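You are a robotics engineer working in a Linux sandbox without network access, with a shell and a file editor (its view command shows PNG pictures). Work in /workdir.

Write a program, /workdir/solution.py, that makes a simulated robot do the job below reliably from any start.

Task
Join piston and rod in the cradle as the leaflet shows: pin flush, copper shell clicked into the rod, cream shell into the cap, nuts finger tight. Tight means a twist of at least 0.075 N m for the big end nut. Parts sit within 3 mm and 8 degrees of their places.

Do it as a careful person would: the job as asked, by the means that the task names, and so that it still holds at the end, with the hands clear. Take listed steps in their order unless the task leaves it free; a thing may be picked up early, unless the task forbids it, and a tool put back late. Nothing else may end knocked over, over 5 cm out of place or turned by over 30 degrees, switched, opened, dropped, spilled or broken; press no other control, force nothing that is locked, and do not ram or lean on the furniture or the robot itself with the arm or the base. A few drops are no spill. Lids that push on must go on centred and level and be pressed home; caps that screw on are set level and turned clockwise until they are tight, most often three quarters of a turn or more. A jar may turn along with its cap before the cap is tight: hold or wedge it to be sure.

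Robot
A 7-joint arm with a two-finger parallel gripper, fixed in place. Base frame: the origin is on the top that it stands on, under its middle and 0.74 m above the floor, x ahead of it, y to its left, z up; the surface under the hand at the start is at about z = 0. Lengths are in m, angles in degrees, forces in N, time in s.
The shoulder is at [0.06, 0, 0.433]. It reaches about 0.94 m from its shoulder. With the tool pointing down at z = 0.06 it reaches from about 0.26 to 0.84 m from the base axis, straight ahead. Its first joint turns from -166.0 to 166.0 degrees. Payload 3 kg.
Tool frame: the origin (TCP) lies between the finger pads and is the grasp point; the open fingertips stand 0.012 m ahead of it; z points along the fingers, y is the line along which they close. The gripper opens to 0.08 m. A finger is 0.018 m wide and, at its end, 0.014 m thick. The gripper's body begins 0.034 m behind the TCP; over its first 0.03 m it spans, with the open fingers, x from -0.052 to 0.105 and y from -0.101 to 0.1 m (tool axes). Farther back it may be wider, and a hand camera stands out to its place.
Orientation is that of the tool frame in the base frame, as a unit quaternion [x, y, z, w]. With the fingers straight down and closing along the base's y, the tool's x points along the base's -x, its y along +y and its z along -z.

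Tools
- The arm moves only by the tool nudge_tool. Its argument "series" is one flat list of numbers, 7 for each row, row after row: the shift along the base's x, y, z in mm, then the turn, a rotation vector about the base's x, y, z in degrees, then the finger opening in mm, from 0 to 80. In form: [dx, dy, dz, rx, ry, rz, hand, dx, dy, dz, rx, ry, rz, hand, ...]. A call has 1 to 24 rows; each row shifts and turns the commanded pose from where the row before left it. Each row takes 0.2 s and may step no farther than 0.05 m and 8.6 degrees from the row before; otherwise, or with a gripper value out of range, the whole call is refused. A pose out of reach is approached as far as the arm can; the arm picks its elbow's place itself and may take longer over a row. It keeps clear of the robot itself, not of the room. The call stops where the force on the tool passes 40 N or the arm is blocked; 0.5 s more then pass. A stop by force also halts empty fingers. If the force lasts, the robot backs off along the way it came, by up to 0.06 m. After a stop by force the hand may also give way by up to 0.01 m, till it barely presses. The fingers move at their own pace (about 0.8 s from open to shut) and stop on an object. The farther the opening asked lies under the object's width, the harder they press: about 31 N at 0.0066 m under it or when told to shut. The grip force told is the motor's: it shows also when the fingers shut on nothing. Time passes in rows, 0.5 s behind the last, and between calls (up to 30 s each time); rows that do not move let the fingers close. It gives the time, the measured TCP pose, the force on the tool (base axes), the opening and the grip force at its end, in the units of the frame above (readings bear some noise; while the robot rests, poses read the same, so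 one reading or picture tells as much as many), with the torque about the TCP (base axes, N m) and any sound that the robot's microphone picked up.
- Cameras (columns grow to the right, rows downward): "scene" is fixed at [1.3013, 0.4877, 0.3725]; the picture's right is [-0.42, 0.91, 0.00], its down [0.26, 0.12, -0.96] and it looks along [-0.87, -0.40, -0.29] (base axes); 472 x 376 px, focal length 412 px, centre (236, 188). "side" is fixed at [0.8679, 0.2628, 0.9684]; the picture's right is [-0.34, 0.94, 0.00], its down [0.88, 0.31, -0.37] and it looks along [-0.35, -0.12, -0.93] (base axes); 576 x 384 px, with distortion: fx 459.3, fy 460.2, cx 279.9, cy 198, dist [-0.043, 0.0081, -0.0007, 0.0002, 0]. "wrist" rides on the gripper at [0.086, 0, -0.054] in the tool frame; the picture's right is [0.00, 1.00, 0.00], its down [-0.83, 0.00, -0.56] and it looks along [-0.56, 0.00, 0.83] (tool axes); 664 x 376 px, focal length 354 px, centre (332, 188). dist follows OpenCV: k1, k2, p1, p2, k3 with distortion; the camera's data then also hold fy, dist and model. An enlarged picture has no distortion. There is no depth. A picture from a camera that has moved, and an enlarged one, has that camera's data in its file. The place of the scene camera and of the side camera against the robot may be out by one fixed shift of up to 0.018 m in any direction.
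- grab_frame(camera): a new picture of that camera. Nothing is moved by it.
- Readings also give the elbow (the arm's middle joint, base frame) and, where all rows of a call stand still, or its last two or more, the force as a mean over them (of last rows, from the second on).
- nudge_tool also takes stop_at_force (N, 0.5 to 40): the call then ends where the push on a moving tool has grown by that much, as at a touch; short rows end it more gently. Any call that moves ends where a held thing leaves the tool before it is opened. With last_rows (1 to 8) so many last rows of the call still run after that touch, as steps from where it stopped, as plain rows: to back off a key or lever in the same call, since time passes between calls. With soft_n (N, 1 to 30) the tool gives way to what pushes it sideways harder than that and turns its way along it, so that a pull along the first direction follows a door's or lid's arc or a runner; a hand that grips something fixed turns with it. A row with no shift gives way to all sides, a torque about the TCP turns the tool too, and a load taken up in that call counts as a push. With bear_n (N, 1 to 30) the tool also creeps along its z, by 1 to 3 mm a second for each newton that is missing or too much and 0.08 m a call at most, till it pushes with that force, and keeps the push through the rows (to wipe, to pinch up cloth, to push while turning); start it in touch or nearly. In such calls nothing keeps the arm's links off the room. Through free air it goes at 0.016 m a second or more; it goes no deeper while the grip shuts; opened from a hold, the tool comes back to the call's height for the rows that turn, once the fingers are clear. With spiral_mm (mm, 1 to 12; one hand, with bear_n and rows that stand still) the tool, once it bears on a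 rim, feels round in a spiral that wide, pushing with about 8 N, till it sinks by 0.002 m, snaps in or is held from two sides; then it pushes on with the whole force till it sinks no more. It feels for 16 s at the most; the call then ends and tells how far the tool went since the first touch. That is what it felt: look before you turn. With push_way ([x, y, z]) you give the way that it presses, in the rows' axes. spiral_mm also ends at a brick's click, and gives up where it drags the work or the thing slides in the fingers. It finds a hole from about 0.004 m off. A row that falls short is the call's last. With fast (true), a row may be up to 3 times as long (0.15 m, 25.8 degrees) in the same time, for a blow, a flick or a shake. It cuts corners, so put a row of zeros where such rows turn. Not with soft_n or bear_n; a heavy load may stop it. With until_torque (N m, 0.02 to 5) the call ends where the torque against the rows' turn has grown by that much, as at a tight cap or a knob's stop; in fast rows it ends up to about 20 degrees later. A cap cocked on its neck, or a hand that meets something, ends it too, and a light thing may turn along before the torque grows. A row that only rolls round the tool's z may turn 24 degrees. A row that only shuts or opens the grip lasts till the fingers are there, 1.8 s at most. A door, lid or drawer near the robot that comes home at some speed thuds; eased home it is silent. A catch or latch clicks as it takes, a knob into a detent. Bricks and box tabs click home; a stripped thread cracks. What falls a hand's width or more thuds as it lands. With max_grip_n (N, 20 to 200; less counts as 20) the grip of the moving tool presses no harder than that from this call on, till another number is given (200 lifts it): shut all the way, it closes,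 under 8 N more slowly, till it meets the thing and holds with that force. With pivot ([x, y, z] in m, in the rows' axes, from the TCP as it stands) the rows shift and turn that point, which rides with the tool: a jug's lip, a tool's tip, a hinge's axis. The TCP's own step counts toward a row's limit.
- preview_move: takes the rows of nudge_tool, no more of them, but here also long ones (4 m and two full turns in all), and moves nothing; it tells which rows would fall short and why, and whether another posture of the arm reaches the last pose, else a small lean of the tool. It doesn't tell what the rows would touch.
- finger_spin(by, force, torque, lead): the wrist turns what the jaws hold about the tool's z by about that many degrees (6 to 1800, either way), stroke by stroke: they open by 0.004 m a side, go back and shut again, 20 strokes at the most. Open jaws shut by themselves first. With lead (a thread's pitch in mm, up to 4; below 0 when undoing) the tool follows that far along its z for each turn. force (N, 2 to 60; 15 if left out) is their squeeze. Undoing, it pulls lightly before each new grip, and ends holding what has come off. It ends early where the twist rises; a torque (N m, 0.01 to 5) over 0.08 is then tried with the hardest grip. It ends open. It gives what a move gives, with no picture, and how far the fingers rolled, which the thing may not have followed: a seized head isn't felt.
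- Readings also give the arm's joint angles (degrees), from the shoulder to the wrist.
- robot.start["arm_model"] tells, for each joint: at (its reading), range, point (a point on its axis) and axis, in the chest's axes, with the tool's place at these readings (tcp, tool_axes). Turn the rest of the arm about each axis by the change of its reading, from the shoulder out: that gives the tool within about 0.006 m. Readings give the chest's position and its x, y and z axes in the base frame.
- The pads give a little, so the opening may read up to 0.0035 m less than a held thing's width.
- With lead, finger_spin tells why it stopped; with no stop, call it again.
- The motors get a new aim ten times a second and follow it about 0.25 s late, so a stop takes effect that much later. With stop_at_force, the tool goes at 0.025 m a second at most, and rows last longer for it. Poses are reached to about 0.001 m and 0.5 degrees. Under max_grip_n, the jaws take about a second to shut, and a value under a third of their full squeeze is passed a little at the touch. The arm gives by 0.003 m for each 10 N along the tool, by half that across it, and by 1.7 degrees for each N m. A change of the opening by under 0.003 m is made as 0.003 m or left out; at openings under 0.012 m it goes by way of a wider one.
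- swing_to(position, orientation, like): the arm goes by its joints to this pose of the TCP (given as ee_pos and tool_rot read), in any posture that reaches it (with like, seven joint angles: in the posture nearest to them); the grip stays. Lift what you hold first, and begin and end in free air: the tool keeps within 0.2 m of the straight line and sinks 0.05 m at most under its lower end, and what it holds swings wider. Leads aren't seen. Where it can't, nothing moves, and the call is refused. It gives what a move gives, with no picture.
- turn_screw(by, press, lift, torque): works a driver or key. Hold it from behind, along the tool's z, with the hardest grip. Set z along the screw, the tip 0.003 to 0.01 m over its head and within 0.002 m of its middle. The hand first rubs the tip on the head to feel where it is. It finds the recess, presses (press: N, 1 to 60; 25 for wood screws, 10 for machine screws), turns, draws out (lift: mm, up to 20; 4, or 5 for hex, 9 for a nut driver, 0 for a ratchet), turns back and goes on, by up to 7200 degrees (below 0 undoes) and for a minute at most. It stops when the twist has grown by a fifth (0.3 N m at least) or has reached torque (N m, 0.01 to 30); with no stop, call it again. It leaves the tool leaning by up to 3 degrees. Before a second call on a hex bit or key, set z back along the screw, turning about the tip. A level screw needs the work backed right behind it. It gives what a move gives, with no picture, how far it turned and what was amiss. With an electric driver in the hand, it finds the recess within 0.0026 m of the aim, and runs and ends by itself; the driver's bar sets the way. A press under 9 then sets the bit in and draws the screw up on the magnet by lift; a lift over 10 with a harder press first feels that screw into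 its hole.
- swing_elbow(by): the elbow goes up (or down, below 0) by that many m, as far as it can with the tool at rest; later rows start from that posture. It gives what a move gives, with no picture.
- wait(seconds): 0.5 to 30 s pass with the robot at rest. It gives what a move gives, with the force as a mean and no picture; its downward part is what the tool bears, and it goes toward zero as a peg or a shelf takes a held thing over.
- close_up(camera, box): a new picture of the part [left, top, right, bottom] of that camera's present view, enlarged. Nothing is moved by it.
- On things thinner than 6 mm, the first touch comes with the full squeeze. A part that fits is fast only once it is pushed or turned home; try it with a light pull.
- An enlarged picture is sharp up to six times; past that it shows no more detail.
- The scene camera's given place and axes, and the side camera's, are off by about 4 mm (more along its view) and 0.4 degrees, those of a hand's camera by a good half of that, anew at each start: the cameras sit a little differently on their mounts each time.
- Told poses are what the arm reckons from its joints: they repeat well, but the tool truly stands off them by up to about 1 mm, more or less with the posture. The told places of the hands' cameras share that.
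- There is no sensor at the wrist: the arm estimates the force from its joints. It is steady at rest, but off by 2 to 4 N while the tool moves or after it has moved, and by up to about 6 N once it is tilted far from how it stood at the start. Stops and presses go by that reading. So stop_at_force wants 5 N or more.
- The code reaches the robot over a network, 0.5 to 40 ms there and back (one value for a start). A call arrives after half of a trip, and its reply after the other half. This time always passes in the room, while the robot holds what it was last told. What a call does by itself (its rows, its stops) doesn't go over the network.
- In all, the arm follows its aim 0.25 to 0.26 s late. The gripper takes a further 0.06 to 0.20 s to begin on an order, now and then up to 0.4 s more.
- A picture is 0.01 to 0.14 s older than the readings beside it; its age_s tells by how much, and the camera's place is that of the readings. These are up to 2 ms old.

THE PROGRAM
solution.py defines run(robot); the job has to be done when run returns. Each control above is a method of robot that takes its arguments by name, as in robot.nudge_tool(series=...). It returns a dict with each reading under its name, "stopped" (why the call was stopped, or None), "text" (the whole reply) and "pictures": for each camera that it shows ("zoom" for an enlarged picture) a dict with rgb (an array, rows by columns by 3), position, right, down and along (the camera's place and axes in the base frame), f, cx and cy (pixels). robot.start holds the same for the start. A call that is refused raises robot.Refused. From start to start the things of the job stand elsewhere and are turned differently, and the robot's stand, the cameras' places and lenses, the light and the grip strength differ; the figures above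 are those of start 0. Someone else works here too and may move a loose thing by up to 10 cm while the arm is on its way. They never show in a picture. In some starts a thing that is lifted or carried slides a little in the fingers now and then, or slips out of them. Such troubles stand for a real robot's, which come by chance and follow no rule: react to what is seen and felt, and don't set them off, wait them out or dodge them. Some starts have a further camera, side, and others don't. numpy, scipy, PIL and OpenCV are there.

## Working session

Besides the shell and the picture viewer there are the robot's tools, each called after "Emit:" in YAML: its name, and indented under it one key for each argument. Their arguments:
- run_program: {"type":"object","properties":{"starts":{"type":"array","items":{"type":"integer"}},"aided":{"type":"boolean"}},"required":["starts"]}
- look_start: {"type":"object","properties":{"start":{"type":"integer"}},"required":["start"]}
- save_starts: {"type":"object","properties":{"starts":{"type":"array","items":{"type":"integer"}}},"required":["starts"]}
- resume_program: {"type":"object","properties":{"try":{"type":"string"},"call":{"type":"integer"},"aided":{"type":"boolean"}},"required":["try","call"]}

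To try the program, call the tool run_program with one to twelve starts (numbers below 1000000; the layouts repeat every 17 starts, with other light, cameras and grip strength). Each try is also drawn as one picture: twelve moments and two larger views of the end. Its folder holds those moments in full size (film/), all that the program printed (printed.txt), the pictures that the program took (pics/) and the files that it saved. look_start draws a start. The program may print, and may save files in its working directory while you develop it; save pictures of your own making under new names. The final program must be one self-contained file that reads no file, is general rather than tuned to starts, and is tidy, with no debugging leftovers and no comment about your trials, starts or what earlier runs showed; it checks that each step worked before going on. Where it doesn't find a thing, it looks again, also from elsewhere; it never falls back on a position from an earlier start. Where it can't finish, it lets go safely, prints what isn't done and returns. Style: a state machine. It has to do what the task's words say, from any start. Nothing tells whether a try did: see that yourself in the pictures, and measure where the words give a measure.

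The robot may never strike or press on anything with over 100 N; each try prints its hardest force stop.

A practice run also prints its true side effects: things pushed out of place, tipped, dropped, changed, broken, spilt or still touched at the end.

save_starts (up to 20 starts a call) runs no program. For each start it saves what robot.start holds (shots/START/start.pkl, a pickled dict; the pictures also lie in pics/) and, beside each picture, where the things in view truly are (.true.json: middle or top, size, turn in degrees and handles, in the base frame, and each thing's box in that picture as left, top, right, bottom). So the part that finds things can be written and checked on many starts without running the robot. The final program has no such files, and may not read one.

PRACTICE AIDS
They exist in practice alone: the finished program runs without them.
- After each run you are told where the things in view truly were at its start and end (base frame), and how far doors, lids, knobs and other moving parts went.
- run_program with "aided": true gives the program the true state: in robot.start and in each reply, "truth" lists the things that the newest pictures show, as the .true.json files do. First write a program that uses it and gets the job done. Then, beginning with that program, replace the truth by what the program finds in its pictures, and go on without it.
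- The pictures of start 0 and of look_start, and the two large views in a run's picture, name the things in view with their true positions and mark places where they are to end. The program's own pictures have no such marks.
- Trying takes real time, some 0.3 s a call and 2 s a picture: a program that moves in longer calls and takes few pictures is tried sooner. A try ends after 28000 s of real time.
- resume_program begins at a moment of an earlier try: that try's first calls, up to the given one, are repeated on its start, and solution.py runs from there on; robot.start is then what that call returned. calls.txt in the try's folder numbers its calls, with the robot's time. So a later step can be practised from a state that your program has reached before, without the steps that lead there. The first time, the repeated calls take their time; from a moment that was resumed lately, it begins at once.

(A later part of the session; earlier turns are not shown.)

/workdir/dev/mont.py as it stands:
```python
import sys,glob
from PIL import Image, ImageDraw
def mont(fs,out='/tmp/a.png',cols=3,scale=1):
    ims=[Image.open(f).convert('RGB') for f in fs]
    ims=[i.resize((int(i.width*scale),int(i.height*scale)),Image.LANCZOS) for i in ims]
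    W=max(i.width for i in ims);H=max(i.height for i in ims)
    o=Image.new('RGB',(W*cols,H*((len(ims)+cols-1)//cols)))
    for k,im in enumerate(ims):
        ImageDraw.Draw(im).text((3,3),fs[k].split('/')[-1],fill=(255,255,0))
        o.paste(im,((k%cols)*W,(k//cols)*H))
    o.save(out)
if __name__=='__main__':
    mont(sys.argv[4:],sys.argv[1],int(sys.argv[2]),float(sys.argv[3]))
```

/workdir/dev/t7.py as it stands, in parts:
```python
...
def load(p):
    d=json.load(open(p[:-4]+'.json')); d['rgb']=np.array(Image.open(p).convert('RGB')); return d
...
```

```bash
cd /workdir && cat runs/012_start4/printed.txt | cut -c1-260 | head -70; ls runs/012_start4/
```

```text
  fit pin [90] 0.83 moved [-0.3   0.02 -0.97] [1.71 3.1  1.23] sway [0.02 0.02 0.09]
  fit pin [90, 93] 0.66 moved [ 0.73 -0.28  0.74] [-0.29  1.    0.15] sway [-0.12 -0.07 -0.07]
plan 0.2 (np.float64(-15.923203175175031), np.float64(-19.99254085069095), array([ 65.,  53., -20., 105.,  63.,  15., -51.]), array([  23.,   45.,   17.,  107.,  -19.,   52., -173.]))
  fit pin [90, 93, 97] 0.74 moved [ 0.01 -0.2   0.25] [ 0.04 -1.06 -0.75] sway [ 0.06  0.02 -0.08]
 #98 nudge_tool [0. 0. 0. 0. 0. 0.] g26  [542.2 423.4  67.7] F [-0.6, 0.4, -0.1] T [-0.24, 0.02, -0.01] o26.0/0.1   
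 #99 nudge_tool [  3.21   2.42 -13.33   0.     0.     0.  ] g26  [545.3 425.8  54. ] F [0.0, 0.3, 0.2] T [-0.16, -0.03, 0.19] o26.0/0.0   
 #100 nudge_tool [  5.3    5.56 -26.93   0.     0.     0.  ] g26 {'stop_at_force': 9} [550.9 431.   27.1] F [0.8, 0.5, 0.8] T [0.0, 0.28, 0.01] o26.0/0.0   
 #101 nudge_tool [0. 0. 0. 0. 0. 0.] g0  [551.  430.9  27.2] F [0.8, -0.2, 0.8] T [0.02, 0.25, -0.05] o15.0/37.8   
 #102 nudge_tool [-2.05 -2.41 41.42 -0.19 -0.29 -0.05] g0  [548.3 427.9  68.4] F [0.4, -0.2, -1.5] T [-0.03, 0.07, -0.12] o14.7/38.1   
 #106 nudge_tool [-12.1  -12.13 -15.11   0.19   0.29  -0.08] g0  [472.8 338.3  77.8] F [0.4, 0.8, -1.4] T [-0.12, 0.05, 0.04] o14.7/38.3   
  fit pin [107] 0.85 moved [ 1.26 -0.22  1.43] [-0.03 -4.28 -0.07] sway [ 0.27 -0.13  0.05]
 #108 nudge_tool [-0.67 -0.92  0.58  2.99 -3.06  0.07] g0  [471.3 337.2  78.8] F [1.2, 0.3, -0.3] T [0.11, 0.12, -0.08] o14.7/38.3   
 #109 nudge_tool [-20.57 -20.44  -0.     0.     0.     0.  ] g0 {'stop_at_force': 6} [450.6 317.2  78.4] F [1.2, 1.6, -1.2] T [-0.21, 0.05, -0.13] o14.7/38.1   
left 0.6183615045104947
 #110 nudge_tool [0. 0. 0. 0. 0. 0.] g24  [450.7 317.2  78.4] F [1.1, 1.5, -0.6] T [-0.19, 0.04, -0.13] o23.8/0.1   
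 #111 nudge_tool [ 7.84  7.54 38.49  0.    0.    0.  ] g24  [459.  324.7 116.9] F [0.0, 0.0, -1.4] T [-0.06, -0.06, -0.08] o23.8/0.0   
 #112 nudge_tool [0. 0. 0. 0. 0. 0.] g0  [458.9 324.8 116.7] F [0.0, 0.1, -1.4] T [-0.08, -0.07, -0.08] o0.0/29.8   
 #117 nudge_tool [-12.77 -12.69  -0.     0.     0.     0.  ] g0  [463.5 329.6  73.8] F [-1.4, 1.7, -0.1] T [-0.12, -0.24, 0.07] o0.0/30.0   
 #118 nudge_tool [-23.41 -23.26  -0.     0.     0.     0.  ] g0 {'stop_at_force': 6} [442.6 309.   74.3] F [-0.3, 3.1, -2.1] T [0.16, -0.37, 0.14] o0.0/29.7  stopped in row 2: FORCE's line, as far along as the tool got 
pin left 1.817630348783639
 #119 nudge_tool [34.18 33.96  0.01  0.    0.    0.  ] g0  [476.4 342.5  73.8] F [-2.2, 1.9, -0.5] T [-0.08, -0.24, 0.19] o0.0/29.6   
  fit pin [123, 128] 0.89 moved [-0.7  -0.03 -0.03] [ 0.    0.01 -0.01] sway [0.43 0.04 0.15]
pin [-0.7  -0.03 -0.03] [ 0.    0.01 -0.01]
== saved 128 t 176.3 real 139 cpu 4
  fit copper shell [130] 0.99 moved [ 0.84 -0.22  0.57] [-0.1   0.05 -0.51] sway [-0.02  0.08 -0.05]
  fit copper shell [130, 133] 0.93 moved [0.46 0.1  0.14] [-0.03 -0.02 -0.02] sway [-0.21  0.21  0.04]
plan 0.1 (np.float64(0.13022985295028108), np.float64(6.774433363177772), array([ 38.,  46.,  -9., 111.,  16.,  24., -10.]), array([ 37.,   8.,   4., 147., -17.,  25., -78.]))
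  fit copper shell [130, 133, 135] 0.93 moved [ 0.06  0.12 -0.26] [ 0.11  0.07 -0.03] sway [-0.17  0.07  0.23]
 #136 nudge_tool [0. 0. 0. 0. 0. 0.] g30  [590.  276.9  66.8] F [0.6, -0.3, -0.1] T [0.15, 0.17, -0.08] o29.9/0.0   
 #137 nudge_tool [  0.64  -0.16 -14.37   0.     0.     0.  ] g30  [591.5 276.   52.8] F [-0.9, -0.1, 0.2] T [0.02, -0.09, -0.1] o29.9/0.0   
 #138 nudge_tool [ -0.06  -0.03 -28.     0.     0.     0.  ] g30 {'stop_at_force': 9} [591.7 276.7  25.2] F [-0.2, 0.1, 3.2] T [-0.14, -0.01, 0.1] o29.9/0.0   
 #139 nudge_tool [0. 0. 0. 0. 0. 0.] g0  [591.2 276.3  25.1] F [0.9, 0.3, 3.6] T [-0.19, 0.02, 0.05] o18.9/37.6   
 #140 nudge_tool [ 0.09 -0.1  42.52  0.06 -0.12  0.02] g0  [590.6 276.5  67.6] F [0.3, 0.9, -0.4] T [-0.2, 0.02, -0.11] o18.9/38.0   
 #144 nudge_tool [  1.48  -1.6  -18.35   0.09   0.09   0.02] g0  [402.5 290.  192.8] F [-0.8, -0.2, 0.0] T [-0.09, -0.06, 0.01] o18.5/38.3   
  fit copper shell [145] 0.88 moved [ 0.21 -0.24 -1.83] [0.63 0.02 0.11] sway [ 0.56 -0.07 -0.03]
 #146 nudge_tool [-0.01 -0.31 -4.18 -0.42 -0.47 -0.11] g0  [401.9 289.7 188.4] F [0.3, -1.0, -0.4] T [0.12, 0.08, 0.01] o18.5/37.9   
 #147 nudge_tool [  1.4   -1.52 -17.38   0.     0.     0.  ] g0 {'stop_at_force': 5} [403.9 287.7 170.7] F [0.4, 0.0, 0.6] T [-0.2, 0.1, 0.06] o18.5/37.6   
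left 0.4915626856657859
 #148 nudge_tool [0. 0. 0. 0. 0. 0.] g24  [403.9 287.7 170.6] F [0.4, 0.2, 0.8] T [-0.2, 0.13, 0.06] o23.5/0.1   
  fit copper shell [149] 0.92 moved [ 0.08  0.57 -0.85] [0.67 0.14 0.01] sway [ 0.3  -0.09 -0.17]
lies [-0.15  0.45  1.23]
 #150 nudge_tool [-0.39  0.74  9.12  0.33  0.37  0.09] g24  [403.5 288.6 180.2] F [0.2, 0.5, -1.1] T [-0.02, 0.02, -0.07] o23.5/0.0   
 #151 nudge_tool [0. 0. 0. 0. 0. 0.] g0  [403.6 288.6 180.4] F [0.5, -0.3, -0.5] T [0.08, 0.18, -0.09] o0.0/29.7   
 #152 nudge_tool [  1.44  -1.56 -17.87   0.     0.     0.  ] g0 {'stop_at_force': 5} [404.4 287.8 170.8] F [-1.3, 0.3, 0.3] T [-0.22, 0.09, 0.02] o0.0/29.1  stopped in row 1: FORCE's line, as far along as the tool got ['heard: snap']
touch [ 0.02  0.01 -4.49]
 #153 nudge_tool [ 0.1  -0.1  -1.19  0.    0.    0.  ] g0  [404.5 288.  170.8] F [-1.4, 0.0, 2.0] T [-0.21, 0.03, 0.02] o0.0/29.9   
press [-0.06 -0.2  -4.5 ] [-1.4  0.   2. ] heard: snap
 #154 nudge_tool [-3.34  3.61 41.42  0.    0.    0.  ] g0  [401.  290.9 211. ] F [-0.8, 0.3, -1.4] T [-0.09, 0.08, 0.01] o0.0/29.7   
 #155 nudge_tool [0. 0. 0. 0. 0. 0.] g60  [401.  291.  211.3] F [-1.1, 0.1, -1.8] T [-0.07, 0.02, 0.02] o60.1/0.1   
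  fit copper shell [157, 161] 0.92 moved [-0.23  0.03  0.13] [-0.34 -0.04 -0.06] sway [-0.06  0.05  0.46]
shell [-0.24  0.09  0.13] [-0.34 -0.04 -0.06]
== saved 161 t 217.0 real 179 cpu 8
  fit cap [165] 0.73 moved [-0.53  0.21 -0.54] [-0.08 -0.05 -0.03] sway [ 0.04  0.03 -0.05]
  fit cap [165, 170] 0.70 moved [-0.65 -0.11 -0.64] [ 0.07  0.03 -0.07] sway [ 0.23  0.13 -0.04]
  fit cream shell [174] 0.83 moved [ 0.2   0.07 -0.43] [-1.54  0.45  0.28] sway [-0.   -0.02  0.04]
  fit cream shell [174, 177] 0.76 moved [ 0.36  0.62 -0.21] [ 0.13 -0.66 -0.16] sway [-0.08 -0.46 -0.09]
plan 0.2 None
Traceback (most recent call last):
  File "solution.py", line 1421, in run
    do(job, ClickShell(job, b.cream, b.cap, turn(y=180)))
    ~~^^^^^^^^^^^^^^^^^^^^^^^^^^^^^^^^^^^^^^^^^^^^^^^^^^^
  File "solution.py", line 1401, in do
    job.hand.pick(step.part, plan, views)
    ~~~~~~~~~~~~~^^^^^^^^^^^^^^^^^^^^^^^^
  File "solution.py", line 1056, in pick
    arm, grasp = self.arm, plan.grasp
                           ^^^^^^^^^^
AttributeError: 'NoneType' object has no attribute 'grasp'

calls.txt
film
film.png
ov_0090.png
ov_0093.png
ov_0097.png
ov_0107.png
ov_0123.png
ov_0128.png
ov_0130.png
ov_0133.png
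ov_0135.png
ov_0145.png
ov_0149.png
ov_0157.png
ov_0161.png
ov_0165.png
ov_0170.png
ov_0174.png
ov_0177.png
pics
printed.txt
solution.py
state_128.pkl
state_161.pkl
```

View /workdir/runs/012_start4/film.png

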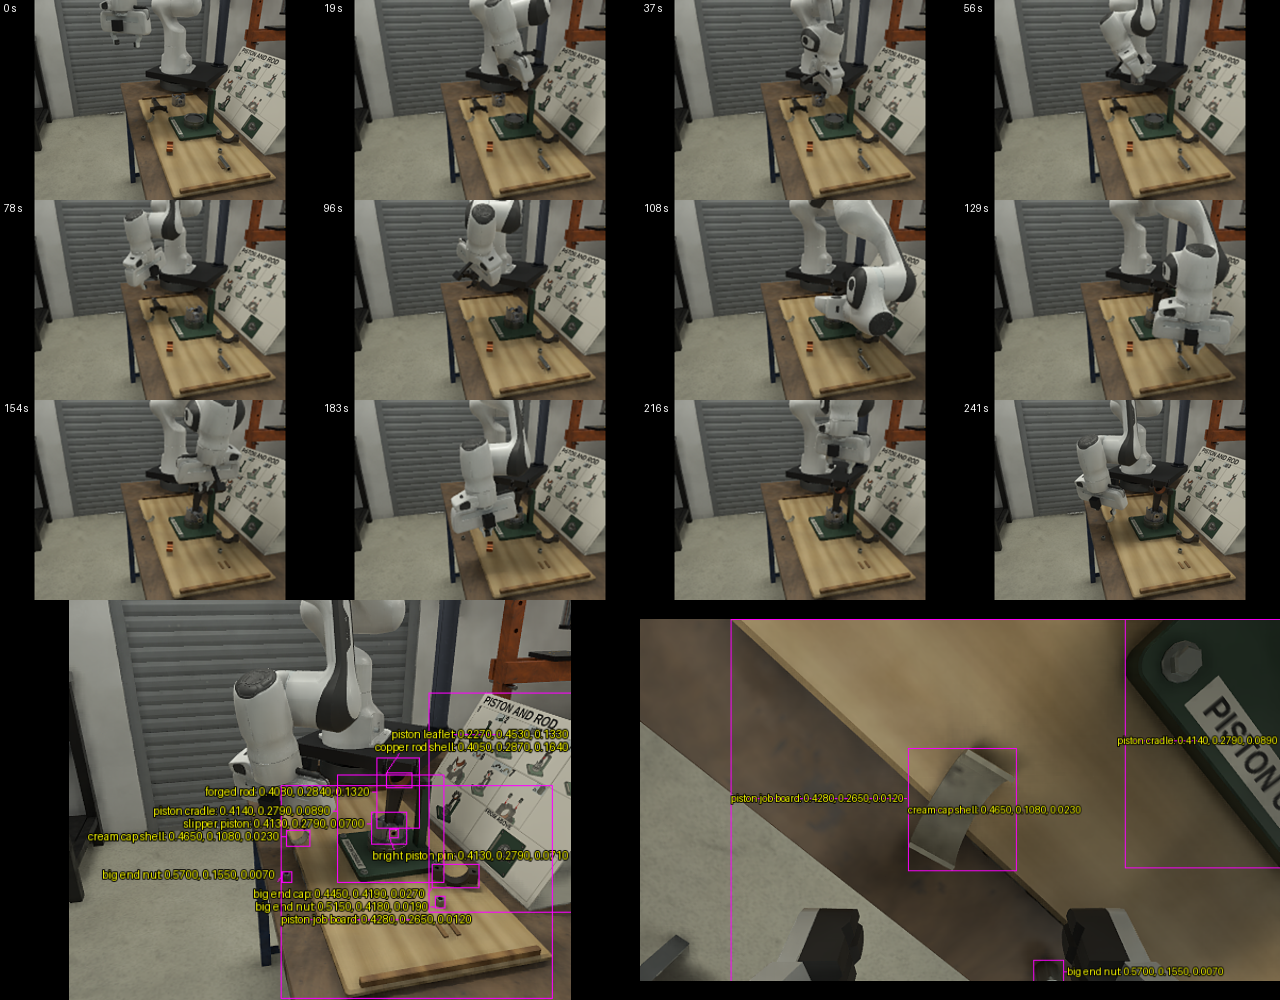

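```bash
cd /workdir && python3 dev/mont.py /tmp/m.png 3 0.8 runs/012_start4/ov_0097.png runs/012_start4/ov_0107.png runs/012_start4/ov_0123.png runs/012_start4/ov_0145.png runs/012_start4/ov_0149.png runs/012_start4/ov_0157.png runs/012_start4/ov_0161.png runs/012_start4/ov_0165.png runs/012_start4/ov_0170.png
python3 -c "
import pickle
s=pickle.load(open('shots/0/start.pkl','rb')); print(s.keys()); print(s['text'][:1500]); print(s['arm_model'])"
```

```text
dict_keys(['stopped', 'text', 'clock', 'ee_pos', 'tool_rot', 'force', 'wrist_torque', 'opening', 'grasp_force', 'joint angles', 'elbow', 'chest position', 'chest axes', 'pictures', 'arm_model'])
clock: 0.0
ee_pos: [0.5139, 0.0007, 0.3145]
tool_rot: [0.0, 1.0, 0.0, 0.0]
force: [0.0, 0.0, 0.0]
wrist_torque: [0.0, 0.0, 0.0]
opening: 0.0799
grasp_force: 0.1
joint angles: [6.4, -5.8, -6.3, 144.5, -1.0, 41.2, 0.8]
elbow: [0.111, -0.0028, 0.756]
chest position: [0.0001, -0.0001, 0.4331]
chest axes: [[1.0, 0.0004, 0.0], [-0.0004, 1.0, 0.0], [0.0, 0.0, 1.0]]
{'at': [6.36, -5.77, -6.33, 144.48, -1.02, 41.21, 0.85], 'range': [[-164.0, 164.0], [-99.0, 99.0], [-164.0, 164.0], [6.0, 174.0], [-164.0, 164.0], [-33.0, 179.0], [-209.0, 119.0]], 'point': [[0.06, 0.0, 0.0], [0.06, 0.0, 0.0], [0.0284, -0.0035, 0.3144], [0.1105, -0.0035, 0.3227], [0.4257, -0.0006, 0.0884], [0.4257, -0.0006, 0.0884], [0.5138, 0.0006, -0.0186]], 'axis': [[0.0, 0.0, 1.0], [-0.1107, 0.9939, 0.0], [-0.0999, -0.0111, 0.9949], [-0.001, 0.9999, 0.0111], [0.6593, 0.009, -0.7518], [-0.0144, 0.9999, -0.0007], [0.0007, -0.0007, -1.0]], 'slides': [False, False, False, False, False, False, False], 'tcp': [0.5139, 0.0005, -0.1186], 'tool_axes': [[-1.0, 0.0004, -0.0007], [0.0004, 1.0, -0.0007], [0.0007, -0.0007, -1.0]]}
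```

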